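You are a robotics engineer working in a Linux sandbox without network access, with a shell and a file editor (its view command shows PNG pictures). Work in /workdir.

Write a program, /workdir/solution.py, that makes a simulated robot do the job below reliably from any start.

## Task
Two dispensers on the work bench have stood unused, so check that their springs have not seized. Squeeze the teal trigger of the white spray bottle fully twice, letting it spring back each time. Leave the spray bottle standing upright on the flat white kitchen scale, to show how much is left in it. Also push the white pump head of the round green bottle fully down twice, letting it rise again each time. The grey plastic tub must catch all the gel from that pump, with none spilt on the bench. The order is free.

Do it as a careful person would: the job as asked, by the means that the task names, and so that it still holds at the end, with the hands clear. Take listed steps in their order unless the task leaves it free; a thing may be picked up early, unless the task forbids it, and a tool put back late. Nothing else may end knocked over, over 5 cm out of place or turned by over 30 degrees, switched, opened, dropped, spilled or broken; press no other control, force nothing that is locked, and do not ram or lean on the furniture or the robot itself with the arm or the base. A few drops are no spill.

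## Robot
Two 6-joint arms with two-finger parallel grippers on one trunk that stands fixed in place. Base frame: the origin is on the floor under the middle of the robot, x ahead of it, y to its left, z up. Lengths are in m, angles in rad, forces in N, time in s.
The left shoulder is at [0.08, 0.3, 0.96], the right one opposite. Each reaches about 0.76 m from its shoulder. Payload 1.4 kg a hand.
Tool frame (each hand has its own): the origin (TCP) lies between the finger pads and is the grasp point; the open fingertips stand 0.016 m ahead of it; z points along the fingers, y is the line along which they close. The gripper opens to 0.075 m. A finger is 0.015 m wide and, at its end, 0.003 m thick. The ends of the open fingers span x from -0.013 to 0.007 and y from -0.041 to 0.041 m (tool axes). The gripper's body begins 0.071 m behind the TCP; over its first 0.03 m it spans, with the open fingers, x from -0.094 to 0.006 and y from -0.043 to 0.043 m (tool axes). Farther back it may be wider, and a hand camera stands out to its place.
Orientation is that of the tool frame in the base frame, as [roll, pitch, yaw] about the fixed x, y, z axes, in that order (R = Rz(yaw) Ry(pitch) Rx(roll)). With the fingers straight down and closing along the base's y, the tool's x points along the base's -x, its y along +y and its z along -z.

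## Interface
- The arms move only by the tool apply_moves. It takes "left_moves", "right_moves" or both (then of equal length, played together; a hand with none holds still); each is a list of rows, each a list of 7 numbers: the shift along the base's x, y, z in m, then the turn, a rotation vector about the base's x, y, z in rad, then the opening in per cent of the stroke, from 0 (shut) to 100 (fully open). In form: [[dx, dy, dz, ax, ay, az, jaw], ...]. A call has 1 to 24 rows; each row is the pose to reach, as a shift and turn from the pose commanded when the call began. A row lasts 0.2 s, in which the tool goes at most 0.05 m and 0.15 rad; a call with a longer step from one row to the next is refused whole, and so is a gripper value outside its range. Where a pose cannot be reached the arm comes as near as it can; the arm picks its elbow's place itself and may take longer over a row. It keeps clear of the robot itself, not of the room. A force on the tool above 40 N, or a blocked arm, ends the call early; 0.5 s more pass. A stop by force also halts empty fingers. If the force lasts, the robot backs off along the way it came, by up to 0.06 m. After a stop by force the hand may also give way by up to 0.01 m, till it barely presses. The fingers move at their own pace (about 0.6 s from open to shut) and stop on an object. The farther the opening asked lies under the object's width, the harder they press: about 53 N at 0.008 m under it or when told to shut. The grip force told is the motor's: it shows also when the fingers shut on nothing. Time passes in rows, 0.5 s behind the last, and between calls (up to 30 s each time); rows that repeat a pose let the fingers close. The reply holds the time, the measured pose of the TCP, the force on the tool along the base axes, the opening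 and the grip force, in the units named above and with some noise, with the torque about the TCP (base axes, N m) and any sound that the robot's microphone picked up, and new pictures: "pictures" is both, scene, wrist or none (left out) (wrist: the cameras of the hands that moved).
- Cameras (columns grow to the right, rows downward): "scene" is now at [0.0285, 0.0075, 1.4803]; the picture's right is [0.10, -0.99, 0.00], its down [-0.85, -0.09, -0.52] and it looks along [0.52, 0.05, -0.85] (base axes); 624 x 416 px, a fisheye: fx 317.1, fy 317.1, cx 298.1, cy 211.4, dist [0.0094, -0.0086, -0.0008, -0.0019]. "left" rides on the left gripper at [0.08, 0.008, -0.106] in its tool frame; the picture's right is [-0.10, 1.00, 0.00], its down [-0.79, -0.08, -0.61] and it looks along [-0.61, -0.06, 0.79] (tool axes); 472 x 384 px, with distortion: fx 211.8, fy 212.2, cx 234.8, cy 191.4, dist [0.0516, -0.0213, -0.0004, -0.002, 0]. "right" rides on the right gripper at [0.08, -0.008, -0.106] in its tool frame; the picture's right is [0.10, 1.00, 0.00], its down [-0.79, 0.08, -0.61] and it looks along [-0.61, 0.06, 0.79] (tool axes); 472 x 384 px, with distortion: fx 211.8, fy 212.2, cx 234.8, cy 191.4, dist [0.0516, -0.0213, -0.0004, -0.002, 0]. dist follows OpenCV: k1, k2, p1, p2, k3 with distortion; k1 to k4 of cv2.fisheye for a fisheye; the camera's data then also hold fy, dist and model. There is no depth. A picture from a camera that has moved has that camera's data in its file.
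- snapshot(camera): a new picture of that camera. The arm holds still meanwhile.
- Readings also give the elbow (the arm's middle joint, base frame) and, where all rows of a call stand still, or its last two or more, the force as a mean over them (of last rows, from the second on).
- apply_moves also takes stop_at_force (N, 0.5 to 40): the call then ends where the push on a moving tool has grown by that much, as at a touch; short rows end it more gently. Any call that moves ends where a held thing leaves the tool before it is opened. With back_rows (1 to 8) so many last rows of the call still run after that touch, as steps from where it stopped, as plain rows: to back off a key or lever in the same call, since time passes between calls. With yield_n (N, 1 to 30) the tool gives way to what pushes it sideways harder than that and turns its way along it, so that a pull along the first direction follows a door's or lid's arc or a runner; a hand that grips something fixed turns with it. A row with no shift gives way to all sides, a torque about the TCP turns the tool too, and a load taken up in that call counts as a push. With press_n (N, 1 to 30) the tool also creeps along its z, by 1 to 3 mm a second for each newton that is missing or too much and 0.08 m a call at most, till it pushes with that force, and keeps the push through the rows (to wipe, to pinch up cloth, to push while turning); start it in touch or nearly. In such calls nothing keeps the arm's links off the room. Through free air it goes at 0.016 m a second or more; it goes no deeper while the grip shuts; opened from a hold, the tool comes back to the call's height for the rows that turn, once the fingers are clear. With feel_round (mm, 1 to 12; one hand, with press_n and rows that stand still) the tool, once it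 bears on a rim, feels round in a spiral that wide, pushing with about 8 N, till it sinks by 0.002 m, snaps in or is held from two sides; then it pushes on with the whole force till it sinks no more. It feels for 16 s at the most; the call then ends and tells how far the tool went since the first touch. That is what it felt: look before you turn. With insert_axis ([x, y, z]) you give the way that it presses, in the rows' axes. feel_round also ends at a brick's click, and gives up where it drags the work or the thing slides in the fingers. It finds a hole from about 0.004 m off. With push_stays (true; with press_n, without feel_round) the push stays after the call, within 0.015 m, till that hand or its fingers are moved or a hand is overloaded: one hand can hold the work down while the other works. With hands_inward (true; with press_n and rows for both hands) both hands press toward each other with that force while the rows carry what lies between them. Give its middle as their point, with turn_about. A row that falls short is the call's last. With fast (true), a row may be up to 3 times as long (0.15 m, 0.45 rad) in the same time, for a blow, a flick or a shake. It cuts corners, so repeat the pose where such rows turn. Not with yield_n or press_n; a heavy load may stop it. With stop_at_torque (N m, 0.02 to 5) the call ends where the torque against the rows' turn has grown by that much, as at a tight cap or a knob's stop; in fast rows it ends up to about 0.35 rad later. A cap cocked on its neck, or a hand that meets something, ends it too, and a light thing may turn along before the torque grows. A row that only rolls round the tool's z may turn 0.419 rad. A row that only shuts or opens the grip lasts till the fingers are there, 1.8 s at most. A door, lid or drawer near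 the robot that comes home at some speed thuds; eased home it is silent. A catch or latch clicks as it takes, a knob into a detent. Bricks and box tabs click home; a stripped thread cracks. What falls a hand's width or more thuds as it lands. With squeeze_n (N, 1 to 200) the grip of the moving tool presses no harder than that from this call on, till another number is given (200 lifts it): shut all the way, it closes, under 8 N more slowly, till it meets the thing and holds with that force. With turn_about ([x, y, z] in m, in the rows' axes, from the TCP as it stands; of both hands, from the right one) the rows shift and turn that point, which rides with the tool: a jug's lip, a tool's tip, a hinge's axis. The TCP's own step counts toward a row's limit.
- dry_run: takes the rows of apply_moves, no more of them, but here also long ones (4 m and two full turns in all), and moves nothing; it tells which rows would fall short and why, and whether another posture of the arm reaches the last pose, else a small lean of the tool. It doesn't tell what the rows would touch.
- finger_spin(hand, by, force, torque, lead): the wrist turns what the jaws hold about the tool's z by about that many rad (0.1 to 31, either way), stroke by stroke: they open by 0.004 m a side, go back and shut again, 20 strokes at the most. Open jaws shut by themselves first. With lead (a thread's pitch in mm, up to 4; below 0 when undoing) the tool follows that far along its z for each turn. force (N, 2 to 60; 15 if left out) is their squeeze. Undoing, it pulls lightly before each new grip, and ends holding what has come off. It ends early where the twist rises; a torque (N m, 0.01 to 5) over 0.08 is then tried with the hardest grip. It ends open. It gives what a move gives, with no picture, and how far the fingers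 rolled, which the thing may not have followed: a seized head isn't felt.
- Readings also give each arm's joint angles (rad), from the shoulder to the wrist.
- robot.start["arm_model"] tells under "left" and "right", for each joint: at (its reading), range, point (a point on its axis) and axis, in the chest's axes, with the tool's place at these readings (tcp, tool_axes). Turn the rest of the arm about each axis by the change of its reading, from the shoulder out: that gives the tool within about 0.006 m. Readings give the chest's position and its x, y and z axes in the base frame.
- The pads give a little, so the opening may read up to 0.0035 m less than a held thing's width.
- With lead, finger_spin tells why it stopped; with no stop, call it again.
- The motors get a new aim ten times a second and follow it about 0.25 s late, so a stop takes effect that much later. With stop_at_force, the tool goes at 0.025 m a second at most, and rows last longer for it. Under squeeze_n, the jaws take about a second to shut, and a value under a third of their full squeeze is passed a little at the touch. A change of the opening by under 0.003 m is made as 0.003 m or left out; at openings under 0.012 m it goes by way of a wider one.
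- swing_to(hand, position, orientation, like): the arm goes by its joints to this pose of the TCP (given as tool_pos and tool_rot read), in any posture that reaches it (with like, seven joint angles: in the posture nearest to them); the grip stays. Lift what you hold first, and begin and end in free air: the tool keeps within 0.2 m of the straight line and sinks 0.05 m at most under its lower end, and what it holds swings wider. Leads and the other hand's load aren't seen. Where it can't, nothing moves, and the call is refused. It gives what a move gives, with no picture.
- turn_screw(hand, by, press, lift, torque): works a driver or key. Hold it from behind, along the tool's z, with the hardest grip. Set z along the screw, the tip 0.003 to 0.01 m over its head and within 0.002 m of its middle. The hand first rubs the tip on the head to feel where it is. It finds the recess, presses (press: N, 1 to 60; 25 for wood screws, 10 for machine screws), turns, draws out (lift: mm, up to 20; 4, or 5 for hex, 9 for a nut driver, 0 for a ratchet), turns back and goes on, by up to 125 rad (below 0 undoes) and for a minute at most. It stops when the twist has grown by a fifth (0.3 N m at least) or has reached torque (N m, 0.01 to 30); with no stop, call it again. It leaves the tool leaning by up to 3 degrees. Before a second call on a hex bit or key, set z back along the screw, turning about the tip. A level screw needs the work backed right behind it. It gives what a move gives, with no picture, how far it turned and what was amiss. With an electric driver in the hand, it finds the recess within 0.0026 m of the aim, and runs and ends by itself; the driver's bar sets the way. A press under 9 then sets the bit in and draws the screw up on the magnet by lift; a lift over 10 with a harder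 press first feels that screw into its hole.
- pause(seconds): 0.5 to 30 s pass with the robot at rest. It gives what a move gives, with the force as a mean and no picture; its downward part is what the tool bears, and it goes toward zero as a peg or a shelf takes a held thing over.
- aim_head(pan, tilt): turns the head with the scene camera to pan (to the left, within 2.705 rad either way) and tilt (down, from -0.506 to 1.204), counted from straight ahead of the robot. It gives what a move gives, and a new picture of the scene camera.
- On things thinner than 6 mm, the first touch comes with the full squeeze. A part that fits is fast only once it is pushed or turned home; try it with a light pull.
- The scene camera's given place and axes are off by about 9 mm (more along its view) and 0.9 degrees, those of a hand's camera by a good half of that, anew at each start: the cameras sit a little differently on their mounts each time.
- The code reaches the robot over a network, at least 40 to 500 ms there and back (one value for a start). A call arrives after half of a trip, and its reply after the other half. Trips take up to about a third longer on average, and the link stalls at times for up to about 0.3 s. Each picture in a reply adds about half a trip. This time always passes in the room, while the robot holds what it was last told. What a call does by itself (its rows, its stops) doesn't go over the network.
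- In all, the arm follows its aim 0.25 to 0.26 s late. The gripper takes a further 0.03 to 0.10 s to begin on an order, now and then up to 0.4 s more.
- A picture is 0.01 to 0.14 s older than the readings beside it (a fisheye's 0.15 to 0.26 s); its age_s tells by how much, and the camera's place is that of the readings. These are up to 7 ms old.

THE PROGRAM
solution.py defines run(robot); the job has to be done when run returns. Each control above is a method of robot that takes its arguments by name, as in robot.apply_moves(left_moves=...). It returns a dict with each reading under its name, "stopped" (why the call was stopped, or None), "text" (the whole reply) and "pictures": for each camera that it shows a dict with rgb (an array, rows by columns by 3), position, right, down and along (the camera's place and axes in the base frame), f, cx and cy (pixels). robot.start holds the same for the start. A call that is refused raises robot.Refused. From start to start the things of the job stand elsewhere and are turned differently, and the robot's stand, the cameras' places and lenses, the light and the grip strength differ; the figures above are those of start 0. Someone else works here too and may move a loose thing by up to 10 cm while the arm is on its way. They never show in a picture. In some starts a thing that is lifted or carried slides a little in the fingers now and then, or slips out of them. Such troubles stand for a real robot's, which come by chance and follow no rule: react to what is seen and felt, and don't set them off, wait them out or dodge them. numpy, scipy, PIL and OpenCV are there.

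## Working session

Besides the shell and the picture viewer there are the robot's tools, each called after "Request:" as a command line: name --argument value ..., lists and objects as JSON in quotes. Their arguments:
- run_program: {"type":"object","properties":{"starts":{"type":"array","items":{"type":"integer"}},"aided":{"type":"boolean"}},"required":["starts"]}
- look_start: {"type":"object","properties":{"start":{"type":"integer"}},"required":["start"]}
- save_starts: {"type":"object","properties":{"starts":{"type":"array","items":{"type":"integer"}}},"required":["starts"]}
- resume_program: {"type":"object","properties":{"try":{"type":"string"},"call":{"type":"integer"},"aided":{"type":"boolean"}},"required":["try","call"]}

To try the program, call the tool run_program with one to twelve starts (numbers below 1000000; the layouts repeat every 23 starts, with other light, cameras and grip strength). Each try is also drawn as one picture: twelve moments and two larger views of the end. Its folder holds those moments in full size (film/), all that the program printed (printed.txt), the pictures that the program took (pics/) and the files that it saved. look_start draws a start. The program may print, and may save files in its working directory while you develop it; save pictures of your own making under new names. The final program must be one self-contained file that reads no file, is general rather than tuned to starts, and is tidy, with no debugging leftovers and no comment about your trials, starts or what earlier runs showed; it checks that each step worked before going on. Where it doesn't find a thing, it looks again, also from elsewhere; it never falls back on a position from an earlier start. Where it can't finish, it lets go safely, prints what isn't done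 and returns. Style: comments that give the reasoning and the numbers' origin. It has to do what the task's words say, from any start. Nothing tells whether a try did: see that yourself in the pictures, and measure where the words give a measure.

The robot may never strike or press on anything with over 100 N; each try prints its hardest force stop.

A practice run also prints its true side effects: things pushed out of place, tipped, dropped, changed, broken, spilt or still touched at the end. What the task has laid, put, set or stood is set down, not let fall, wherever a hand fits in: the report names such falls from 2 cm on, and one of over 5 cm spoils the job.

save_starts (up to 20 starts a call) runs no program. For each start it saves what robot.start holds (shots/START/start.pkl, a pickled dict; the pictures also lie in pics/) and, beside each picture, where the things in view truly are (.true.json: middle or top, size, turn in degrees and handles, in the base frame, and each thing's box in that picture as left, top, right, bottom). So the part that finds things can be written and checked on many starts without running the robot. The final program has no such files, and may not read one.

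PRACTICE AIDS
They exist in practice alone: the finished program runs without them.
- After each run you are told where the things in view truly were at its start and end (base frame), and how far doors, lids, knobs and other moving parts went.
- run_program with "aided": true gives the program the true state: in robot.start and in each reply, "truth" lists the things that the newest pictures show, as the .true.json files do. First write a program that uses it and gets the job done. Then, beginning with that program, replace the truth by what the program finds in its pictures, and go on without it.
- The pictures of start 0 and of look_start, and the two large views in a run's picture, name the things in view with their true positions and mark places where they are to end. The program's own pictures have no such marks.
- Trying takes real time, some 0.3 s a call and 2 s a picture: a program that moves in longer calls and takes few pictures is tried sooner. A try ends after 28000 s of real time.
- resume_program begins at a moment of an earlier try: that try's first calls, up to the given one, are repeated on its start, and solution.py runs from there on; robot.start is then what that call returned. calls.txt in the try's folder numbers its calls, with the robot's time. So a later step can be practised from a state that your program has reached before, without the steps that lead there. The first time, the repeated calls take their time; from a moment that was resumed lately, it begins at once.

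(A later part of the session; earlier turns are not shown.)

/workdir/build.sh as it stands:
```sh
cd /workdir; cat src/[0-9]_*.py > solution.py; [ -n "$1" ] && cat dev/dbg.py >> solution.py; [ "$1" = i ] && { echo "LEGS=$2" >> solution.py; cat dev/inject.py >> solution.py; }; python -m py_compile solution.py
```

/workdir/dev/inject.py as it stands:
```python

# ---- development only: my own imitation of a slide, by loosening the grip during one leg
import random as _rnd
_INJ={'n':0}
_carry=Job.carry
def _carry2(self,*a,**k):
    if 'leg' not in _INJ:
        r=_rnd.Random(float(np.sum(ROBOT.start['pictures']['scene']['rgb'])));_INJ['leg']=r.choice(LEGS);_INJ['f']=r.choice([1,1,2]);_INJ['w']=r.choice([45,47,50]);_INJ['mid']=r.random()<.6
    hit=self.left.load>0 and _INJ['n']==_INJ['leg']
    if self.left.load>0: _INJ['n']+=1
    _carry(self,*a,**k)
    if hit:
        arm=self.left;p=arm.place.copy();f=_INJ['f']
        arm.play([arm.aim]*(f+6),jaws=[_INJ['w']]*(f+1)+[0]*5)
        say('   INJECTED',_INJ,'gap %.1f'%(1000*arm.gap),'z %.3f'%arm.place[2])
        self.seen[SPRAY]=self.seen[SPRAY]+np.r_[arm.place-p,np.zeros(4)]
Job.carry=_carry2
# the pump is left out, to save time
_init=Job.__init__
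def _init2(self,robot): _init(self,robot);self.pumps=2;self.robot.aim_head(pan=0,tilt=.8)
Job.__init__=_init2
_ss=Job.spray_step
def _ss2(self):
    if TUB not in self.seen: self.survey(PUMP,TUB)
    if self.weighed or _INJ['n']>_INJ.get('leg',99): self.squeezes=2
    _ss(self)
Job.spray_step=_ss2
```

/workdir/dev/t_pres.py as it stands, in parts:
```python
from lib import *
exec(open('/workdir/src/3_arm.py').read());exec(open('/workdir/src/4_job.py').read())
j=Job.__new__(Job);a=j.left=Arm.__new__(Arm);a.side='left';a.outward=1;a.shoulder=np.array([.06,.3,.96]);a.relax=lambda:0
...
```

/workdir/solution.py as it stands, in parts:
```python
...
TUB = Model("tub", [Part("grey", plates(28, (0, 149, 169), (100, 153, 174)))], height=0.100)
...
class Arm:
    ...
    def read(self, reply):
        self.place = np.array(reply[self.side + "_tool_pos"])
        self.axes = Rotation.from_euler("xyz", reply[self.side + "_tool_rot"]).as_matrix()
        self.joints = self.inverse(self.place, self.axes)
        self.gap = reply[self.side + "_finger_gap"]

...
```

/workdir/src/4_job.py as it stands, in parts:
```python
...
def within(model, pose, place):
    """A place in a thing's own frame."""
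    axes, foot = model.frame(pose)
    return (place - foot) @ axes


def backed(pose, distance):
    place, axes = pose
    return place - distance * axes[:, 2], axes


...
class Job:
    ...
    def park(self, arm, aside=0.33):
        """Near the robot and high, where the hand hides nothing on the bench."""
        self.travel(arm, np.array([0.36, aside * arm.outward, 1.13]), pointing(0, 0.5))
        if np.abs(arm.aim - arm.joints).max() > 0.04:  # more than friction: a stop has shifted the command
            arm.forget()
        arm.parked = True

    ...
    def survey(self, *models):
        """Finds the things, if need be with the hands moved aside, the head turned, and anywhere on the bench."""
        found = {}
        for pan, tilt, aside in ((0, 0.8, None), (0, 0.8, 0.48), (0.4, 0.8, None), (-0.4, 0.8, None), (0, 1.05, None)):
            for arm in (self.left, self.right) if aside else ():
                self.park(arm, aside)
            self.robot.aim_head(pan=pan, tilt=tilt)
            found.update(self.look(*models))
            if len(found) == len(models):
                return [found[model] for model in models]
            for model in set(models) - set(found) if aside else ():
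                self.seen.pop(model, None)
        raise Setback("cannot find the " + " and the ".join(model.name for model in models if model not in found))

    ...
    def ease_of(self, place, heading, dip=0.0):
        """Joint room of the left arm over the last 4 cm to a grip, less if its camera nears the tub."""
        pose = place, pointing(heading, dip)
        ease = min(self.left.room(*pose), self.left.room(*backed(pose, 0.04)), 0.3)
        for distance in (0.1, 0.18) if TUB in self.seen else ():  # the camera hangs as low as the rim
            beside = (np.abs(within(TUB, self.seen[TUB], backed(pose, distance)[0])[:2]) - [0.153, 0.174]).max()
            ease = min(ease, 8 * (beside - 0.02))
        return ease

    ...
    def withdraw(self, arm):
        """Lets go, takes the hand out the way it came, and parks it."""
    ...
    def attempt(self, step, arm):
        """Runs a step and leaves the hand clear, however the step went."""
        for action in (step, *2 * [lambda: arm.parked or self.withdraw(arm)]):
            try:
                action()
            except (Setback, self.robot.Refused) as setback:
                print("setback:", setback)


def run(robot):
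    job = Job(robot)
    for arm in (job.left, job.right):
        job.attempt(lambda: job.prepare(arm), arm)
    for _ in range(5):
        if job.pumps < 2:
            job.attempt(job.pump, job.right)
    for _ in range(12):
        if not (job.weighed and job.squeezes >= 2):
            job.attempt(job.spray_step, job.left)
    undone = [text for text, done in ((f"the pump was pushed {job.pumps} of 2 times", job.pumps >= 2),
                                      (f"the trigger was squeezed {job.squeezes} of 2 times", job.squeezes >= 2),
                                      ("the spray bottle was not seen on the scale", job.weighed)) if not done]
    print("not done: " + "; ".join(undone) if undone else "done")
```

```bash
cd /workdir && cat src/3_arm.py; cat sum.py; cat dev/dbg.py | head -80
```

```text
# ---------------------------------------------------------------- the arms

# Links and joint ranges as in robot.start["arm_model"]: swing, shoulder, elbow, wrist bend, yaw, roll.
UPPER, FORE, WRIST, CROOK = 0.264, 0.2523, 0.074, 0.2405
TOOL = np.array([0.044, 0, 0.1664])  # from the wrist to the TCP, in tool axes
LOW = np.array([-1.5, -1.536, 0.035, -1.536, -1.536, -2.059])
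HIGH = np.array([1.5, 2.059, 3.054, 1.536, 1.536, 2.059])
STIFFNESS = np.array([80, 80, 80, 10, 10, 10.0])  # N m per rad, from the joints' lag under a known push
FRICTION = np.array([3.5, 7, 7, 7, 6, 3.5]) / 1000  # rad by which each joint stops short


class Arm:
    """One arm, steered by its joints.

    The joints are springs, so a load or a push is made by aiming each joint past its goal by just
    the angle that it will give way. `aim` is what was last commanded, `joints` what was reached.
    """

    def __init__(self, robot, side):
        self.robot, self.side = robot, side
        self.outward = 1 if side == "left" else -1
        self.shoulder = np.array([0.06, 0.3 * self.outward, 0.96])
        self.jaw, self.load, self.parked = 100, 0.0, True
        self.read(robot.start)
        self.forget()
        view = View(robot.start["pictures"][side])
        self.camera = self.axes.T @ view.axes, self.axes.T @ (view.eye - self.place)
        self.mount, self.mount_match = np.zeros(3), 0.0

    def forward(self, joints):
        swing, shoulder, elbow, bend, yaw, roll = joints
        fore, dip = shoulder + elbow - CROOK, shoulder + elbow + bend - np.pi / 2
        out = 0.02 + UPPER * np.sin(shoulder) + FORE * np.sin(fore) + WRIST * np.cos(dip)
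        up = UPPER * np.cos(shoulder) + FORE * np.cos(fore) - WRIST * np.sin(dip)
        axes = turn_z(swing) @ turn_y(dip) @ turn_z(yaw) @ LEVEL @ turn_z(roll)
        return self.shoulder + turn_z(swing) @ [out, 0, up] + axes @ TOOL, axes

    def inverse(self, place, axes):
        x, y, z = place - axes @ TOOL - self.shoulder
        swing = np.arctan2(y, x)
        along = turn_z(-swing) @ axes[:, 2]
        yaw, dip = np.arcsin(np.clip(along[1], -1, 1)), np.arctan2(-along[2], along[0])
        out, up = np.hypot(x, y) - 0.02 - WRIST * np.cos(dip), z + WRIST * np.sin(dip)
        fold = np.arccos(np.clip((out ** 2 + up ** 2 - UPPER ** 2 - FORE ** 2) / (2 * UPPER * FORE), -1, 1))
        shoulder = np.arctan2(out, up) - np.arctan2(FORE * np.sin(fold), UPPER + FORE * np.cos(fold))
        rest = (turn_z(swing) @ turn_y(dip) @ turn_z(yaw) @ LEVEL).T @ axes
        bend = dip + np.pi / 2 - shoulder - fold - CROOK
        return np.array([swing, shoulder, fold + CROOK, bend, yaw, np.arctan2(rest[1, 0], rest[0, 0])])

    def room(self, place, axes):
        """The angle left to the nearest joint limit, or to an all but straight elbow."""
        joints = self.inverse(place, axes)
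        return min((joints - LOW).min(), (HIGH - joints).min(), joints[2] - CROOK - 0.3)

    def eased(self, place, axes):
        """The pose with the hand turned about the vertical by as little as leaves the joints room."""
        turns = [turn_z(angle) @ axes for angle in sorted(np.arange(-0.6, 0.61, 0.05), key=abs)]
        return place, max(turns, key=lambda turned: min(self.room(place, turned), 0.18))

    def crosswise(self, place):
        """The heading at which a level hand lies 1.2 rad across the forearm, pointing inward.

        The wrist bears about 1.7 N m. Across the forearm a load's lever on it is 0.13 m, not 0.24 m.
        """
        x, y = (place - self.shoulder)[:2]
        return np.arctan2(y, x) + self.outward * (np.arcsin(TOOL[2] * np.sin(1.2) / np.hypot(x, y)) - 1.2)

    def give(self, joints):
        """How far each joint gives way for each newton that the hand bears upward."""
        height = self.forward(joints)[0][2]
        return np.array([self.forward(joints + step)[0][2] - height for step in 1e-5 * np.eye(6)]) / 1e-5 / STIFFNESS

    def read(self, reply):
        self.place = np.array(reply[self.side + "_tool_pos"])
        self.axes = Rotation.from_euler("xyz", reply[self.side + "_tool_rot"]).as_matrix()
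        self.joints = self.inverse(self.place, self.axes)
        self.gap = reply[self.side + "_finger_gap"]

    def forget(self):
        """Takes the place of the arm for the commanded one, as the robot does after a stop."""
        self.aim, self.bias = self.joints.copy(), np.zeros(6)

    def play(self, aims, pace=0.03, jaws=None):
        """Commands these joint angles in turn, the tool going at most `pace` a row. Returns what was heard.

        `jaws` gives an opening for each aim; the last one stays.
        """
        path, openings, heard, self.parked = [self.aim], [], "", False
        for aim, jaw in zip(np.clip(aims, LOW + 0.01, HIGH - 0.01), jaws or [self.jaw] * len(aims)):
            (p0, r0), (p1, r1) = self.forward(path[-1]), self.forward(aim)
            swept = max(np.linalg.norm(rotation_vector(r1 @ r0.T)), np.abs(aim - path[-1]).max())
            count = int(np.ceil(max(np.linalg.norm(p1 - p0) / pace, swept / 0.1, 1)))
            path += list(np.linspace(path[-1], aim, count + 1)[1:])
            openings += [jaw] * count
        self.jaw = openings[-1]
        for first in range(0, len(openings), 24):
            (p0, r0), *poses = map(self.forward, path[first:first + 25])
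            rows = [[*map(float, p - p0), *map(float, rotation_vector(r @ r0.T)), jaw]
                    for (p, r), jaw in zip(poses, openings[first:])]
            reply = self.robot.apply_moves(**{self.side + "_moves": rows})
            self.read(reply)
            heard += str(reply.get("heard", ""))
            if reply["stopped"]:
                self.forget()
                raise Setback(f"the {self.side} arm was stopped: {reply['stopped']}")
            self.aim = path[first + len(rows)]
        return heard

    def follow(self, poses, pace=0.03):
        """Moves through free air, and learns from what is left over at the end."""
        aims, goal = [], self.joints
        for pose in poses:
            last, goal = goal, self.inverse(*pose)
            aims.append(goal + self.bias + FRICTION * np.tanh((goal - last) / 0.004) + self.load * self.give(goal))
        self.play(aims, pace)
        error = goal - self.joints
        if self.load:
            give = self.give(goal)
            extra = (poses[-1][0][2] - self.place[2]) / (give ** 2 @ STIFFNESS)
            self.load = np.clip(self.load + 0.8 * extra, 1, 14)
            error -= extra * give
        self.bias += 0.6 * error / max(1, np.abs(error).max() / 0.06)  # a large one may be an obstacle's doing

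    def reach(self, place, axes, pace=0.03, way=()):
        """Goes to a pose, by way of others, and once more corrects what friction has left."""
        if self.room(place, axes) < -0.1:
            raise Setback(f"a place is out of the {self.side} arm's reach")
        self.follow([*way, (place, axes)], pace)
        if np.linalg.norm(self.place - place) > 0.0015:
            self.follow([(place, axes)], pace)

    def relax(self):
        """Stops pushing or pulling: commands the place where the arm is."""
        self.load = 0.0
        self.play([self.joints + self.bias], pace=0.015)

    def set_jaw(self, opening, shift=np.zeros(3)):
        """Moves the fingers gently, and the hand with them by a small shift. Returns what was heard."""
        step = self.inverse(self.place + shift, self.axes) - self.inverse(self.place, self.axes)
        shares = (0.25, 0.5, 0.75, 1, 1, 1)
        return self.play([self.aim + share * step for share in shares],
                         jaws=[self.jaw + share * (opening - self.jaw) for share in shares])

    def look(self):
        """A picture of the hand's camera, placed rightly with respect to the fingers."""
        view = View(self.robot.snapshot(camera=self.side)["pictures"][self.side])
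        self.axes = view.axes @ self.camera[0].T
        self.place = view.eye - self.axes @ self.camera[1]
        view.eye -= self.axes @ self.mount
        view.screens = [(part, self.axes, self.place) for part in fingers(self.gap).parts + [PALM]]
        return view

    def calibrate(self):
        """Finds how far the camera sits off its stated place (about 5 mm) from the fingers' outline."""
        view = self.look()
        view.eye, view.axes = self.axes.T @ (view.eye - self.place) + self.mount, self.axes.T @ view.axes
        view.screens = [(PALM, np.eye(3), 0.02 * UP)]  # also over the fingers' roots, which are no plain wedges
        pose, match = track(view, fingers(self.gap), np.zeros(7), [0.005] * 3 + [0] * 4, 36)
        if match > max(self.mount_match, 0.5):
            self.mount, self.mount_match = pose[:3], match

    def sight(self, model, prior, first=False, moving=False):
        """The thing's pose as this hand sees it, in the frame of this arm's readings."""
        view = self.look()
        # Against the scene camera the readings may be 3 cm and 7 degrees off; between two sights, little.
        wide = [0.02, 0.02, 0.02, 0.1, 0.06, 0.06, moving]
        narrow = [0.005, 0.005, 0.005, 0.06, 0.015, 0.015, moving]
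        pose, match = track(view, model, prior, wide if first else narrow, 56 if first else 24)
        freed, freed_match = track(view, model, pose, wide, 24)
        if freed_match > match + 0.08:  # the thing is not where it was
            pose, match = freed, freed_match
        if match < 0.4:  # white on white, about half of the outline still shows
            raise Setback(f"the {self.side} hand does not see the {model.name} where it was")
        return pose

    def solids(self):
        """Rough shapes of hand and arm, for what they hide from the scene camera."""
        swing, shoulder = self.joints[:2]
        elbow = self.shoulder + turn_z(swing) @ [0.02 + UPPER * np.sin(shoulder), 0, UPPER * np.cos(shoulder)]
        wrist = self.place - self.axes @ TOOL
        bend = wrist - WRIST * turn_z(swing) @ turn_y(self.joints[1:4].sum() - np.pi / 2)[:, 0]
        ball = np.array(rings((-45, 25), (0, 50), (45, 25), count=8))
        links = [Part("arm", np.vstack([ball + 1000 * a, ball + 1000 * b]))
                 for a, b in ((self.shoulder, elbow), (elbow, bend), (bend, wrist), (wrist, wrist + 0.06 * self.axes[:, 2]))]
        return ([(part, np.eye(3), np.zeros(3)) for part in links]
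                + [(part, self.axes, self.place) for part in fingers(self.gap).parts + [PALM]])


import sys,re,glob
# one short block per run: setbacks, pump depths, grips, loads, weak matches
for pat in sys.argv[1:]:
  for d in sorted(glob.glob(f'/workdir/runs/{pat}*')):
    T=open(d+'/trace.txt').read().split('\n');out=[];low={}
    pump=[];prev=False;last=''
    for l in T:
        m=re.search(r'sight (\w+) *\[([^\]]*)\]',l)
        if m:
            v=max(map(float,m[2].split()));low[m[1]]=min(low.get(m[1],1),v)
            if m[1]=='pump':
                t=re.search(r'trav (\S+?)(?:/(\S+))? .*lag (\S+)',l) or re.search(r' (\S+)\]() tcp.*lag (\S+)',l)
                if t and float(t[3])>.09: pump.append('%s/%s@%s'%(t[1][:4],t[2],t[3][2:]))
                elif pump and pump[-1]!='|': pump.append('|')
        elif 'SETBACK' in l or 'SOUND' in l or 'INJECTED' in l or 'spray MISSING' in l or 'forget' in l and int(l.split()[0])>0: out.append('\n   !! '+' '.join(l.split())+'\n')
        elif 'closed in' in l: out.append('in(%s,%s)'%tuple(re.search(r'angle (\S+) heading (\S+)',l).groups()))
        elif ' jaw ' in l and ('down' in l or not 'jaw 100' in l and not 'jaw 66' in l): out.append('gap'+' '.join(l.split()[5:]))
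        elif "'turned'" in l: out.append('T'+re.search(r'turned.: (?:np.float64.)?([-.0-9]+)',l)[1][:5])
        elif 'carried' in l and 'load 0.0' not in l: out.append('L'+re.search(r'load (\S+)',l)[1])
        elif 'sunk' in l: out.append('s'+l.split()[-1])
        elif 'set down' in l: out.append('DOWN'+last)
        elif 'ranged' in l:
            last=re.sub(r'[ .]+',' ',re.search(r'pan (\[[^\]]*\])',l)[1])
            if prev and out[-1:]!=[last]: out.append(last)
            prev=False
        elif 'returned' in l: prev=True
    print(d.split('/')[-1],'calls',T[-2].split()[0],'low',low,'|',open(d+'/printed.txt').read().strip().split('\n')[-1][:100]);print('  pump',' '.join(pump));print('  ',' '.join(out))


# ---- debugging wrapper (development only)
import pickle as _pk
LOG=[];TRUTH={}
def _th(n):
    return TRUTH.get(n)
def _true(model):
    n={SPRAY:'spray bottle',PUMP:'stain gel pump bottle',SCALE:'kitchen scale',TUB:'drip tub'}.get(model);s=_th(n)
    if not s: return None
    yaw=np.radians(s['yaw']+{SPRAY:180,PUMP:-90,SCALE:90,TUB:-90}[model])
    z=s['centre'][2]+{SPRAY:.08,PUMP:.07,SCALE:.009,TUB:.05}[model]
    j=_th({SPRAY:'spray bottle trigger',PUMP:'stain gel pump'}.get(model))
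    return np.array([*s['centre'][:2],z,yaw,0,0,j['now']/(20 if model is SPRAY else .013) if j else 0]),s.get('tilt')
def _cmp(model,pose):
    t=_true(model)
    if t is None: return 'pose %s'%np.round(pose,3)
    d=pose-t[0];d[3]=wrap(d[3])
    return 'true %s yaw %.0f tilt %s | off %s trav %.2f/%.2f'%(t[0][:3].round(3),np.degrees(wrap(t[0][3])),t[1],(d[:6]*1000).round().astype(int),pose[6],t[0][6])
class _Robot:
    def __init__(s,r): s.r=r;s.start=r.start;s.Refused=r.Refused;s.n=0;s.clock=0
    def __getattr__(s,name):
        def f(**k):
            res=getattr(s.r,name)(**k);s.n+=1;s.clock=res.get('clock',s.clock)
            T=res.get('truth')
            if T and res.get('pictures'):
                for t in (T['things'] if isinstance(T,dict) else T): TRUTH[t['name']]=t
            if name=='snapshot': LOG.append(dict(kind='pic',n=s.n,cam=k['camera'],pic=res['pictures'][k['camera']],truth=T,fits=[]))
            if name=='apply_moves':
                h='left' if 'left_moves' in k else 'right'
                LOG.append(dict(kind='move',hand=h,n=s.n,rows=k[h+'_moves'],res={a:b for a,b in res.items() if a not in('pictures','truth')}))
                if res.get('heard','click')!='click': say('SOUND',res['heard'])
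            return res
        return f
OUT=[]
def say(*a): OUT.append('%3d %5.1f '%(ROBOT.n,ROBOT.clock)+' '.join(map(str,a)))
def _pic(): return next(e for e in LOG[::-1] if e['kind']=='pic')
_track,_search=track,search
LAST=[]
def track(view,model,*a):
    r=_track(view,model,*a);LAST.append(r[1]);_pic()['fits'].append((model.name,r[0].copy(),r[1],view.eye.copy(),view.axes.copy(),a[0].copy()));return r
def search(view,model,*a):
    r=_search(view,model,*a);LAST.append(-r[1]);(r[0] is None or _pic()["fits"].append((model.name,r[0].copy(),r[1],view.eye.copy(),view.axes.copy(),None)));return r
def _wrap(cls,name,after):
    old=getattr(cls,name)
    def f(self,*a,**k):
        LAST.clear()
        try: r=old(self,*a,**k)
        except Setback as e:
            
            if not hasattr(e,'told'): e.told=1;say('SETBACK in',name,e,np.round(LAST,2))
            raise
        after(self,r,*a,**k);return r
    setattr(cls,name,f)
def _after_sight(arm,r,model,*a,**k):
    _pic().update(p=arm.place,R=arm.axes,gap=arm.gap,pose=r.copy())
    say('  sight',model.name[:5],np.round(LAST,2),_cmp(model,r),'tcp',(within(model,r,arm.place)*1000).round(1),'gap %.1f'%(arm.gap*1000),'load %.1f'%arm.load if arm.load else '','lag %.3f'%np.linalg.norm(arm.forward(arm.aim)[0]-arm.place) if arm.side=='right' else '')
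_wrap(Arm,'sight',_after_sight)
_wrap(Arm,'calibrate',lambda arm,r:say('mount',arm.side,(arm.mount*1000).round(1),np.round(LAST,2)))
_wrap(Arm,'forget',lambda arm,r:say('  forget',arm.side))
def _after_look(job,r,*models):
    say('scene',np.round(LAST,2),*['\n            %s %s'%(m.name[:5],_cmp(m,r[m]) if m in r else 'MISSING') for m in models])
    if SPRAY in r and SCALE in r: say('   foot on pan',((within(SCALE,r[SCALE],spot(SPRAY,r[SPRAY],np.zeros(3)))-PAN)*1000).round(),'lean',((r[SPRAY]-r[SCALE])[4:6]*1000).round())
_wrap(Job,'look',_after_look)
_wrap(Job,'carry',lambda job,r,*a,**k:say('   carried',np.round(a[:1],3),k,'load %.1f'%job.left.load,'lag',(job.left.aim-job.left.joints).round(3),'q',job.left.joints.round(2),'z %.3f gap %.1f'%(job.left.place[2],1000*job.left.gap)))
_wrap(Job,'set_down',lambda job,r,*a:say('   set down: drop %.3f z %.3f'%(a[0],job.left.place[2])))
_wrap(Arm,'set_jaw',lambda arm,r,*a:say('   jaw',a[0],'gap %.1f'%(1000*arm.gap),r,'' if len(a)<2 or not a[1][2]<-.005 else 'down%.0f'%(-1000*a[1][2])))
_wrap(Job,'ranged',lambda job,r,m,o,h:say('   over tub %.3f'%over_tub(r,job.seen[TUB])) if m is PUMP else say('   ranged h %.0f'%(1000*h),_cmp(SPRAY,r),'on pan',((within(SCALE,job.seen[SCALE],spot(SPRAY,r,np.zeros(3)))-PAN)*1000).round(),ground_under(r,job.seen[SCALE])))
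_sk=Job.sinking
def _sinking(self,gap):
    e=self.seen[SPRAY][:3];r=_sk(self,gap);ray,e=self.seen[SPRAY][:3]-self.eye,e-self.eye
    say('   sunk %.1f'%(1000*(e[2]-ray[2]*(ray[:2]@e[:2])/(ray[:2]@ray[:2]))));return r
Job.sinking=_sinking
for _n in('pump','weigh','squeeze','straighten'): _wrap(Job,_n,lambda job,r,*a,_n=_n:say('==',_n,'returned'))
_wrap(Job,'close_in',lambda job,r,pose,point,angle,*a:say('   closed in: angle %.0f heading %.0f'%(np.degrees(angle),np.degrees(wrap(pose[3]+angle))),'joints',job.left.joints.round(2)))
_run=run
def run(robot):
    global ROBOT
    ROBOT=_Robot(robot);np.set_printoptions(suppress=True,linewidth=200)
    try: _run(ROBOT)
```

```bash
cd /workdir && sh build.sh d && tail -5 solution.py
```

```text
    global ROBOT
    ROBOT=_Robot(robot);np.set_printoptions(suppress=True,linewidth=200)
    try: _run(ROBOT)
    finally:
        _pk.dump(LOG,open('log.pkl','wb'));open('trace.txt','w').write('\n'.join(OUT)+'\n')
```

Request:
run_program --starts '[96,97,98,99,100,101,102,103]' --aided true

```text
start 96: the program ran to its end; ended at 217 s after 138 calls; force stops 0; side effects: none; picture: runs/036_start96/film.png
truly, at the start (base frame, m): spray bottle trigger middle [0.552, 0.019, 1.085], turned to -0.0 degrees (shut 0.0, open 20.0); spray bottle middle [0.532, 0.05, 0.995], turned 123.0 degrees; kitchen scale pan top [0.598, 0.21, 0.878], turned -90.0 degrees; stain gel pump middle [0.642, -0.2, 1.038], slid to -0.0 (shut 0.0, open 0.013); kitchen scale tare button middle [0.494, 0.155, 0.879], slid to -0.0 (shut 0.0, open 0.002); kitchen scale middle [0.58, 0.21, 0.869], turned -90.0 degrees; drip tub middle [0.62, -0.25, 0.91], turned 90.0 degrees; stain gel pump bottle middle [0.62, -0.2, 0.934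], turned 90.0 degrees; sponge middle [0.75, 0.27, 0.876]; face cloth middle [0.58, 0.629, 0.863], its own corners [[0.671, 0.522, 0.863], [0.688, 0.718, 0.863], [0.492, 0.733, 0.863], [0.472, 0.54, 0.864]], 100% lying open; soap end middle [0.78, 0.08, 0.867], turned 60.0 degrees
truly, at the end (base frame, m): spray bottle trigger middle [0.614, 0.177, 1.103], turned to -0.0 degrees (shut 0.0, open 20.0); spray bottle middle [0.598, 0.21, 1.013], turned 115.0 degrees; kitchen scale pan top [0.598, 0.21, 0.878], turned -90.0 degrees; stain gel pump middle [0.642, -0.2, 1.038], slid to -0.0 (shut 0.0, open 0.013); kitchen scale middle [0.58, 0.21, 0.869], turned -90.0 degrees; stain gel pump bottle middle [0.62, -0.2, 0.934], turned 90.0 degrees; drip tub middle [0.62, -0.25, 0.91], turned 90.0 degrees
truly, parts that move: spray bottle trigger turns from 0 (shut) to 20 (open) degrees: -0 at the start, -0 to 20 on the way, -0 at the end; stain gel pump slides from 0 (shut) to 13 (open) mm: -0 at the start, -0 to 13 on the way, -0 at the end; kitchen scale tare button slides from 0 (shut) to 2 (open) mm: -0 at the start, -0 to -0 on the way, -0 at the end; bobble remover switch turns from 0 (shut) to 50 (open) degrees: -0 at the start, -0 to -0 on the way, -0 at the end
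done

start 97: the program ran to its end; ended at 207 s after 138 calls; force stops 0; side effects: none; picture: runs/036_start97/film.png
truly, at the start (base frame, m): spray bottle trigger middle [0.451, -0.029, 1.085], turned to -0.0 degrees (shut 0.0, open 20.0); spray bottle middle [0.448, 0.008, 0.995], turned 95.0 degrees; kitchen scale pan top [0.548, 0.21, 0.878], turned -90.0 degrees; stain gel pump middle [0.592, -0.2, 1.038], slid to -0.0 (shut 0.0, open 0.013); kitchen scale tare button middle [0.444, 0.155, 0.879], slid to -0.0 (shut 0.0, open 0.002); kitchen scale middle [0.53, 0.21, 0.869], turned -90.0 degrees; drip tub middle [0.57, -0.25, 0.91], turned 90.0 degrees; stain gel pump bottle middle [0.57, -0.2, 0.934], turned 90.0 degrees; sponge middle [0.7, 0.27, 0.876]; face cloth middle [0.53, 0.629, 0.863], its own corners [[0.621, 0.522, 0.863], [0.638, 0.718, 0.863], [0.442, 0.733, 0.863], [0.422, 0.54, 0.864]], 100% lying open; soap end middle [0.73, 0.08, 0.867], turned 60.0 degrees; dosing cup middle [0.82, 0.35, 0.898], turned -90.0 degrees; enamel bowl middle [0.82, 0.18, 0.888], turned 90.0 degrees; stirring paddle middle [0.72, 0.6, 0.865], turned 110.0 degrees; docket pad middle [0.72, -0.47, 0.864], turned -90.0 degrees
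truly, at the end (base frame, m): spray bottle trigger middle [0.561, 0.178, 1.103], turned to -0.0 degrees (shut 0.0, open 20.0); spray bottle middle [0.546, 0.212, 1.013], turned 113.0 degrees; kitchen scale pan top [0.548, 0.21, 0.878], turned -90.0 degrees; stain gel pump middle [0.592, -0.2, 1.038], slid to -0.0 (shut 0.0, open 0.013); kitchen scale middle [0.53, 0.21, 0.869], turned -90.0 degrees; stain gel pump bottle middle [0.57, -0.2, 0.934], turned 90.0 degrees; drip tub middle [0.57, -0.25, 0.91], turned 90.0 degrees; sponge middle [0.7, 0.27, 0.876]; face cloth middle [0.53, 0.629, 0.863], its own corners [[0.621, 0.522, 0.863], [0.638, 0.718, 0.863], [0.442, 0.733, 0.863], [0.422, 0.54, 0.864]], 100% lying open
truly, parts that move: spray bottle trigger turns from 0 (shut) to 20 (open) degrees: -0 at the start, -0 to 20 on the way, -0 at the end; stain gel pump slides from 0 (shut) to 13 (open) mm: -0 at the start, -0 to 13 on the way, -0 at the end; kitchen scale tare button slides from 0 (shut) to 2 (open) mm: -0 at the start, -0 to -0 on the way, -0 at the end; bobble remover switch turns from 0 (shut) to 50 (open) degrees: -0 at the start, -0 to -0 on the way, -0 at the end
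done

start 98: the program ran to its end; ended at 178 s after 145 calls; force stops 0; side effects: none; picture: runs/036_start98/film.png
truly, at the start (base frame, m): spray bottle trigger middle [0.55, 0.01, 1.085], turned to -0.0 degrees (shut 0.0, open 20.0); spray bottle middle [0.563, 0.045, 0.995], turned 69.0 degrees; kitchen scale pan top [0.548, 0.26, 0.878], turned -90.0 degrees; stain gel pump middle [0.592, -0.15, 1.038], slid to -0.0 (shut 0.0, open 0.013); kitchen scale tare button middle [0.444, 0.205, 0.879], slid to -0.0 (shut 0.0, open 0.002); kitchen scale middle [0.53, 0.26, 0.869], turned -90.0 degrees; drip tub middle [0.57, -0.2, 0.91], turned 90.0 degrees; sponge middle [0.7, 0.32, 0.876]; stain gel pump bottle middle [0.57, -0.15, 0.934], turned 90.0 degrees; soap end middle [0.73, 0.13, 0.867], turned 60.0 degrees; face cloth middle [0.53, 0.679, 0.863], its own corners [[0.621, 0.572, 0.863], [0.638, 0.768, 0.863], [0.442, 0.783, 0.863], [0.422, 0.59, 0.864]], 100% lying open; enamel bowl middle [0.82, 0.23, 0.888], turned 90.0 degrees; docket pad middle [0.72, -0.42, 0.864], turned -90.0 degrees; dosing cup middle [0.82, 0.4, 0.898], turned -90.0 degrees; soap end middle [0.76, 0.06, 0.863], turned 110.0 degrees
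truly, at the end (base frame, m): spray bottle trigger middle [0.503, 0.231, 1.103], turned to -0.0 degrees (shut 0.0, open 20.0); spray bottle middle [0.533, 0.252, 1.013], turned 34.0 degrees; stain gel pump middle [0.592, -0.15, 1.038], slid to -0.0 (shut 0.0, open 0.013); kitchen scale middle [0.53, 0.26, 0.869], turned -90.0 degrees; stain gel pump bottle middle [0.57, -0.15, 0.934], turned 90.0 degrees; drip tub middle [0.57, -0.2, 0.91], turned 90.0 degrees; sponge middle [0.7, 0.32, 0.876]
truly, parts that move: spray bottle trigger turns from 0 (shut) to 20 (open) degrees: -0 at the start, -0 to 20 on the way, -0 at the end; stain gel pump slides from 0 (shut) to 13 (open) mm: -0 at the start, -0 to 13 on the way, -0 at the end; kitchen scale tare button slides from 0 (shut) to 2 (open) mm: -0 at the start, -0 to -0 on the way, -0 at the end; bobble remover switch turns from 0 (shut) to 50 (open) degrees: -0 at the start, -0 to -0 on the way, -0 at the end
done

start 99: the program ran to its end; ended at 160 s after 113 calls; force stops 0; side effects: none; picture: runs/036_start99/film.png
truly, at the start (base frame, m): spray bottle middle [0.533, 0.075, 0.995], turned 175.0 degrees; stain gel pump middle [0.592, -0.1, 1.038], slid to -0.0 (shut 0.0, open 0.013); kitchen scale tare button middle [0.444, 0.255, 0.879], slid to -0.0 (shut 0.0, open 0.002); kitchen scale middle [0.53, 0.31, 0.869], turned -90.0 degrees; drip tub middle [0.57, -0.15, 0.91], turned 90.0 degrees; sponge middle [0.7, 0.37, 0.876]; stain gel pump bottle middle [0.57, -0.1, 0.934], turned 90.0 degrees; soap end middle [0.73, 0.18, 0.867], turned 60.0 degrees; docket pad middle [0.72, -0.37, 0.864], turned -90.0 degrees; enamel bowl middle [0.82, 0.28, 0.888], turned 90.0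 degrees; dosing cup middle [0.82, 0.45, 0.898], turned -90.0 degrees
truly, at the end (base frame, m): spray bottle trigger middle [0.565, 0.278, 1.103], turned to -0.0 degrees (shut 0.0, open 20.0); spray bottle middle [0.542, 0.307, 1.013], turned 128.0 degrees; stain gel pump middle [0.592, -0.1, 1.038], slid to -0.0 (shut 0.0, open 0.013); kitchen scale middle [0.53, 0.31, 0.869], turned -90.0 degrees; drip tub middle [0.57, -0.15, 0.91], turned 90.0 degrees; stain gel pump bottle middle [0.57, -0.1, 0.934], turned 90.0 degrees; sponge middle [0.7, 0.37, 0.876]
truly, parts that move: stain gel pump slides from 0 (shut) to 13 (open) mm: -0 at the start, -0 to 13 on the way, -0 at the end; kitchen scale tare button slides from 0 (shut) to 2 (open) mm: -0 at the start, -0 to -0 on the way, -0 at the end; spray bottle trigger turns from 0 (shut) to 20 (open) degrees: -0 at the start, -0 to 20 on the way, -0 at the end; bobble remover switch turns from 0 (shut) to 50 (open) degrees: -0 at the start, -0 to -0 on the way, -0 at the end
done

start 100: the program ran to its end; ended at 182 s after 126 calls; force stops 0; side effects: none; picture: runs/036_start100/film.png
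truly, at the start (base frame, m): spray bottle trigger middle [0.657, 0.065, 1.085], turned to -0.0 degrees (shut 0.0, open 20.0); spray bottle middle [0.634, 0.093, 0.995], turned 130.0 degrees; kitchen scale pan top [0.548, 0.26, 0.878], turned -90.0 degrees; stain gel pump middle [0.592, -0.15, 1.038], slid to -0.0 (shut 0.0, open 0.013); kitchen scale middle [0.53, 0.26, 0.869], turned -90.0 degrees; drip tub middle [0.57, -0.2, 0.91], turned 90.0 degrees; sponge middle [0.7, 0.32, 0.876]; stain gel pump bottle middle [0.57, -0.15, 0.934], turned 90.0 degrees; enamel bowl middle [0.82, 0.23, 0.888], turned 90.0 degrees; docket pad middle [0.72, -0.42, 0.864], turned -90.0 degrees; dosing cup middle [0.82, 0.4, 0.898], turned -90.0 degrees
truly, at the end (base frame, m): spray bottle trigger middle [0.562, 0.23, 1.103], turned to -0.0 degrees (shut 0.0, open 20.0); spray bottle middle [0.543, 0.261, 1.013], turned 121.0 degrees; kitchen scale pan top [0.548, 0.26, 0.878], turned -90.0 degrees; stain gel pump middle [0.592, -0.15, 1.038], slid to -0.0 (shut 0.0, open 0.013); kitchen scale middle [0.53, 0.26, 0.869], turned -90.0 degrees; stain gel pump bottle middle [0.57, -0.15, 0.934], turned 90.0 degrees; drip tub middle [0.57, -0.2, 0.91], turned 90.0 degrees; sponge middle [0.7, 0.32, 0.876]
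truly, parts that move: spray bottle trigger turns from 0 (shut) to 20 (open) degrees: -0 at the start, -0 to 20 on the way, -0 at the end; stain gel pump slides from 0 (shut) to 13 (open) mm: -0 at the start, -0 to 13 on the way, -0 at the end; kitchen scale tare button slides from 0 (shut) to 2 (open) mm: -0 at the start, -0 to -0 on the way, -0 at the end; bobble remover switch turns from 0 (shut) to 50 (open) degrees: -0 at the start, -0 to -0 on the way, -0 at the end; soap mill pusher lid turns from 0 (shut) to 100 (open) degrees: -0 at the start, -0 to -0 on the way, -0 at the end
done

start 101: the program ran to its end; ended at 166 s after 120 calls; force stops 0; side effects: none; picture: runs/036_start101/film.png
truly, at the start (base frame, m): spray bottle trigger middle [0.649, 0.017, 1.085], turned to -0.0 degrees (shut 0.0, open 20.0); spray bottle middle [0.622, 0.042, 0.995], turned 137.0 degrees; kitchen scale pan top [0.598, 0.21, 0.878], turned -90.0 degrees; stain gel pump middle [0.642, -0.2, 1.038], slid to -0.0 (shut 0.0, open 0.013); kitchen scale middle [0.58, 0.21, 0.869], turned -90.0 degrees; drip tub middle [0.62, -0.25, 0.91], turned 90.0 degrees; stain gel pump bottle middle [0.62, -0.2, 0.934], turned 90.0 degrees; sponge middle [0.75, 0.27, 0.876]; face cloth middle [0.58, 0.629, 0.863], its own corners [[0.671, 0.522, 0.863], [0.688, 0.718, 0.863], [0.492, 0.733, 0.863], [0.472, 0.54, 0.864]], 100% lying open
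truly, at the end (base frame, m): spray bottle trigger middle [0.608, 0.177, 1.103], turned to -0.0 degrees (shut 0.0, open 20.0); spray bottle middle [0.592, 0.21, 1.013], turned 116.0 degrees; kitchen scale pan top [0.598, 0.21, 0.878], turned -90.0 degrees; stain gel pump middle [0.642, -0.2, 1.038], slid to -0.0 (shut 0.0, open 0.013); stain gel pump bottle middle [0.62, -0.2, 0.934], turned 90.0 degrees; drip tub middle [0.62, -0.25, 0.91], turned 90.0 degrees; kitchen scale middle [0.58, 0.21, 0.869], turned -90.0 degrees
truly, parts that move: spray bottle trigger turns from 0 (shut) to 20 (open) degrees: -0 at the start, -0 to 20 on the way, -0 at the end; stain gel pump slides from 0 (shut) to 13 (open) mm: -0 at the start, -0 to 13 on the way, -0 at the end; kitchen scale tare button slides from 0 (shut) to 2 (open) mm: -0 at the start, -0 to -0 on the way, -0 at the end; bobble remover switch turns from 0 (shut) to 50 (open) degrees: -0 at the start, -0 to -0 on the way, -0 at the end
done

start 102: the program ran to its end; ended at 175 s after 128 calls; force stops 0; side effects: none; picture: runs/036_start102/film.png
truly, at the start (base frame, m): spray bottle trigger middle [0.416, 0.002, 1.085], turned to -0.0 degrees (shut 0.0, open 20.0); spray bottle middle [0.445, 0.024, 0.995], turned 38.0 degrees; kitchen scale pan top [0.498, 0.21, 0.878], turned -90.0 degrees; stain gel pump middle [0.542, -0.2, 1.038], slid to -0.0 (shut 0.0, open 0.013); kitchen scale tare button middle [0.394, 0.155, 0.879], slid to -0.0 (shut 0.0, open 0.002); kitchen scale middle [0.48, 0.21, 0.869], turned -90.0 degrees; sponge middle [0.65, 0.27, 0.876]; drip tub middle [0.52, -0.25, 0.91], turned 90.0 degrees; stain gel pump bottle middle [0.52, -0.2, 0.934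], turned 90.0 degrees; face cloth middle [0.48, 0.629, 0.863], its own corners [[0.571, 0.522, 0.863], [0.588, 0.718, 0.863], [0.392, 0.733, 0.863], [0.372, 0.54, 0.864]], 100% lying open
truly, at the end (base frame, m): spray bottle trigger middle [0.457, 0.193, 1.103], turned to -0.0 degrees (shut 0.0, open 20.0); spray bottle middle [0.489, 0.211, 1.013], turned 29.0 degrees; stain gel pump middle [0.542, -0.2, 1.038], slid to -0.0 (shut 0.0, open 0.013); stain gel pump bottle middle [0.52, -0.2, 0.934], turned 90.0 degrees; drip tub middle [0.52, -0.25, 0.91], turned 90.0 degrees; kitchen scale middle [0.48, 0.21, 0.869], turned -90.0 degrees; sponge middle [0.65, 0.27, 0.876]; face cloth middle [0.48, 0.629, 0.863], its own corners [[0.571, 0.522, 0.863], [0.588, 0.718, 0.863], [0.392, 0.733, 0.863], [0.372, 0.54, 0.864]], 100% lying open; docket pad middle [0.67, -0.47, 0.864], turned -90.0 degrees
truly, parts that move: spray bottle trigger turns from 0 (shut) to 20 (open) degrees: -0 at the start, -0 to 20 on the way, -0 at the end; stain gel pump slides from 0 (shut) to 13 (open) mm: -0 at the start, -0 to 13 on the way, -0 at the end; kitchen scale tare button slides from 0 (shut) to 2 (open) mm: -0 at the start, -0 to -0 on the way, -0 at the end; bobble remover switch turns from 0 (shut) to 50 (open) degrees: -0 at the start, -0 to -0 on the way, -0 at the end
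done

start 103: the program ran to its end; ended at 208 s after 125 calls; force stops 0; side effects: none; picture: runs/036_start103/film.png
truly, at the start (base frame, m): spray bottle trigger middle [0.485, 0.066, 1.085], turned to -0.0 degrees (shut 0.0, open 20.0); spray bottle middle [0.483, 0.103, 0.995], turned 92.0 degrees; kitchen scale pan top [0.598, 0.26, 0.878], turned -90.0 degrees; stain gel pump middle [0.642, -0.15, 1.038], slid to -0.0 (shut 0.0, open 0.013); kitchen scale middle [0.58, 0.26, 0.869], turned -90.0 degrees; drip tub middle [0.62, -0.2, 0.91], turned 90.0 degrees; sponge middle [0.75, 0.32, 0.876]; stain gel pump bottle middle [0.62, -0.15, 0.934], turned 90.0 degrees; face cloth middle [0.58, 0.679, 0.863], its own corners [[0.671, 0.572, 0.863], [0.688, 0.768, 0.863], [0.492, 0.783, 0.863], [0.472, 0.59, 0.864]], 100% lying open
truly, at the end (base frame, m): spray bottle trigger middle [0.559, 0.236, 1.103], turned to -0.0 degrees (shut 0.0, open 20.0); spray bottle middle [0.592, 0.253, 1.013], turned 29.0 degrees; stain gel pump middle [0.642, -0.15, 1.038], slid to -0.0 (shut 0.0, open 0.013); kitchen scale middle [0.58, 0.26, 0.869], turned -90.0 degrees; stain gel pump bottle middle [0.62, -0.15, 0.934], turned 90.0 degrees; drip tub middle [0.62, -0.2, 0.91], turned 90.0 degrees
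truly, parts that move: spray bottle trigger turns from 0 (shut) to 20 (open) degrees: -0 at the start, -0 to 20 on the way, -0 at the end; stain gel pump slides from 0 (shut) to 13 (open) mm: -0 at the start, -0 to 13 on the way, -0 at the end; kitchen scale tare button slides from 0 (shut) to 2 (open) mm: -0 at the start, -0 to -0 on the way, -0 at the end; bobble remover switch turns from 0 (shut) to 50 (open) degrees: -0 at the start, -0 to -0 on the way, -0 at the end
done
```

```bash
cd /workdir && python sum.py 036 | grep -v "^ *$" | uniq
```

```text
036_start100 calls 126 low {'pump': 0.91, 'spray': 0.7} | done
  pump 0.98/1.00@113 0.97/1.00@129 | 0.99/1.00@112 0.98/1.00@130 |
   [ 56 -169 -0 ] in(0,-50) gap30.0 L9.2 s4.2 L9.2 s-1.1 L9.2 s-1.4 L9.1 s-1.7 L9.0 s-0.9 DOWN[ 7 3 18 ] T0.0 [-1 -0 -0 ] in(90,37) gap52.2 click gap52.4 click [-5 5 -0 ]
036_start101 calls 120 low {'pump': 0.8, 'spray': 0.75} | done
  pump 0.81/0.85@113 0.93/0.99@129 0.94/1.00@133 | 0.82/0.87@112 0.94/1.00@128 0.94/1.00@133 |
   [ -4 -169 0 ] in(0,-44) gap31.3 L9.5 s3.6 L9.3 s-1.1 L9.3 s-2.1 L9.0 s-0.5 L9.1 s-0.3 DOWN[ 5 5 16 ] T0.0 [-4 2 0 ] in(90,29) gap52.2 click gap52.5 click [-4 4 0 ]
036_start102 calls 128 low {'pump': 0.79, 'spray': 0.59} | done
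  pump 0.90/0.95@108 0.94/1.00@128 0.93/1.00@133 | 0.88/0.92@109 0.94/1.00@127 0.93/1.00@131 |
   [ -72 -184 0 ] in(90,-51) gap30.2 L8.4 s4.0 L8.3 s-0.5 L7.9 s0.8 L8.3 s-1.6 L8.6 s-1.5 DOWN[ 6 5 14 ] T0.100 [-6 3 -0 ] in(90,-58) gap51.1 click gap52.6 click [-9 2 -0 ]
036_start103 calls 125 low {'pump': 0.8, 'spray': 0.61} | done
  pump 0.96/1.00@113 0.96/1.00@131 | 0.97/1.00@114 0.96/1.00@131 |
   [-135 -159 -0 ] in(90,3) gap30.2 L8.9 s2.1 L7.5 s-1.2 L8.4 s-0.3 L8.3 s0.7 L8.3 s-0.7 DOWN[ 4 -3 16 ] T0.0 [ 1 -4 -0 ] in(90,-58) gap50.6 click gap52.5 click [-6 -6 -0 ]
036_start96 calls 138 low {'pump': 0.87, 'spray': 0.67} | done
  pump 0.75/0.78@115 0.86/0.91@130 0.91/0.95@134 0.92/0.98@137 0.93/1.00@141 | 0.76/0.79@115 0.84/0.88@130 0.90/0.95@133 0.91/0.98@137 0.94/1.00@140 |
   [ -90 -159 0 ] in(0,-56) gap31.3 L8.9 s3.4 L9.0 s1.3 L7.5 s-0.3 L7.5 s-1.1 L7.5 s1.2 DOWN[ 5 2 16 ] T0.0 [2 1 0 ] in(90,30) gap51.5 click gap52.2 click [1 3 0 ]
036_start97 calls 138 low {'pump': 0.9, 'spray': 0.65} | done
  pump 0.96/1.00@112 0.95/1.00@128 | 0.97/1.00@112 0.96/1.00@128 |
   [-120 -202 0 ] in(4,-80) gap30.4 L9.3 s4.2 L9.2 s-0.9 L9.3 s-1.0 L8.3 s-2.0 L8.3 s-1.7 L8.1 s-0.7 DOWN[ 5 4 19 ] T0.0 [2 4 0 ] in(90,29) gap51.9 click gap52.2 click [ 2 7 -0 ]
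036_start98 calls 145 low {'pump': 0.87, 'spray': 0.57} | done
  pump 0.77/0.79@112 0.89/0.92@130 0.94/0.98@133 0.95/0.98@136 | 0.76/0.79@113 0.86/0.91@129 0.93/0.98@131 0.92/0.97@134 0.98/1.00@137 0.98/1.00@142 |
   [ -6 -216 0 ] in(90,-20) gap31.5 L8.7 s4.5 L7.9 s1.5 L8.1 s0.8 L8.4 s2.3 L8.5 s-0.6 L8.5 s-0.0 DOWN[ 6 3 16 ] T0.050 [-3 -1 -0 ] in(90,-53) gap49.5 click gap51.6 click [-15 -7 0 ]
036_start99 calls 113 low {'pump': 0.81, 'spray': 0.57} | done
  pump 0.97/1.00@115 0.96/1.00@130 | 0.98/1.00@114 0.96/1.00@130 |
   [ -37 -238 0 ] in(0,-6) gap31.1 L8.7 s4.1 L8.8 s0.3 L8.6 s-0.3 L8.9 s-0.3 L9.0 s-0.1 L9.3 s-0.3 DOWN[ 4 2 13 ] T0.0 [-7 -1 -0 ] in(90,38) gap50.3 click gap52.5 click [-6 0 -0 ]
```

```bash
cd /workdir && cp -r src tmp/src_ctx7 && python - <<'E'
p='src/4_job.py';s=open(p).read()
def rep(a,b):
    global s
    assert s.count(a)==1,a
    s=s.replace(a,b)
rep('''            for arm in (self.left, self.right) if aside else ():
                self.park(arm, aside)
''','''            if aside:
                self.park(self.left, aside)
                self.park(self.right, aside)
''')
rep('''            for model in set(models) - set(found) if aside else ():
                self.seen.pop(model, None)
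''','''            if aside:  # no hand hides it, so where it last stood tells nothing
                for model in set(models) - set(found):
                    self.seen.pop(model, None)
''')
rep('''        for distance in (0.1, 0.18) if TUB in self.seen else ():  # the camera hangs as low as the rim
            beside = (np.abs(within(TUB, self.seen[TUB], backed(pose, distance)[0])[:2]) - [0.153, 0.174]).max()
            ease = min(ease, 8 * (beside - 0.02))
''','''        if TUB in self.seen:
            for distance in (0.1, 0.18):  # the camera hangs as low as the rim
                beside = (np.abs(within(TUB, self.seen[TUB], backed(pose, distance)[0])[:2]) - [0.153, 0.174]).max()
                ease = min(ease, 8 * (beside - 0.02))
''')
rep('''        for action in (step, *2 * [lambda: arm.parked or self.withdraw(arm)]):
''','''        def leave():
            if not arm.parked:
                self.withdraw(arm)

        for action in (step, leave, leave):  # once more if the hand is stopped on its way out
''')
rep('''    for _ in range(5):
        if job.pumps < 2:''','''    # Each attempt looks first and takes up the work where it stands; the spare ones are for setbacks.
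    for _ in range(5):
        if job.pumps < 2:''')
open(p,'w').write(s)
E
sh build.sh && wc -l solution.py && grep -nE "open\(|pickle|truth|print\(|import " solution.py; awk 'length>125' solution.py | wc -l; python -m pyflakes solution.py 2>&1 | head; tail -32 solution.py
```

```text
1044 solution.py
8:from itertools import islice
10:import cv2
11:import numpy as np
12:from scipy.ndimage import gaussian_filter1d
13:from scipy.spatial import ConvexHull
14:from scipy.spatial.transform import Rotation
1027:                print("setback:", setback)
1044:    print("not done: " + "; ".join(undone) if undone else "done")
0
python3.13: No module named pyflakes
                arm.reach(np.r_[arm.place[:2], level], arm.axes, pace=0.01)
            arm.follow([arm.eased(*backed((arm.place, arm.axes), d)) for d in (0.03, 0.06, 0.09)], pace=0.02)
        self.park(arm)

    def attempt(self, step, arm):
        """Runs a step and leaves the hand clear, however the step went."""
        def leave():
            if not arm.parked:
                self.withdraw(arm)

        for action in (step, leave, leave):  # once more if the hand is stopped on its way out
            try:
                action()
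            except (Setback, self.robot.Refused) as setback:
                print("setback:", setback)


def run(robot):
    job = Job(robot)
    for arm in (job.left, job.right):
        job.attempt(lambda: job.prepare(arm), arm)
    # Each attempt looks first and takes up the work where it stands; the spare ones are for setbacks.
    for _ in range(5):
        if job.pumps < 2:
            job.attempt(job.pump, job.right)
    for _ in range(12):
        if not (job.weighed and job.squeezes >= 2):
            job.attempt(job.spray_step, job.left)
    undone = [text for text, done in ((f"the pump was pushed {job.pumps} of 2 times", job.pumps >= 2),
                                      (f"the trigger was squeezed {job.squeezes} of 2 times", job.squeezes >= 2),
                                      ("the spray bottle was not seen on the scale", job.weighed)) if not done]
    print("not done: " + "; ".join(undone) if undone else "done")
```

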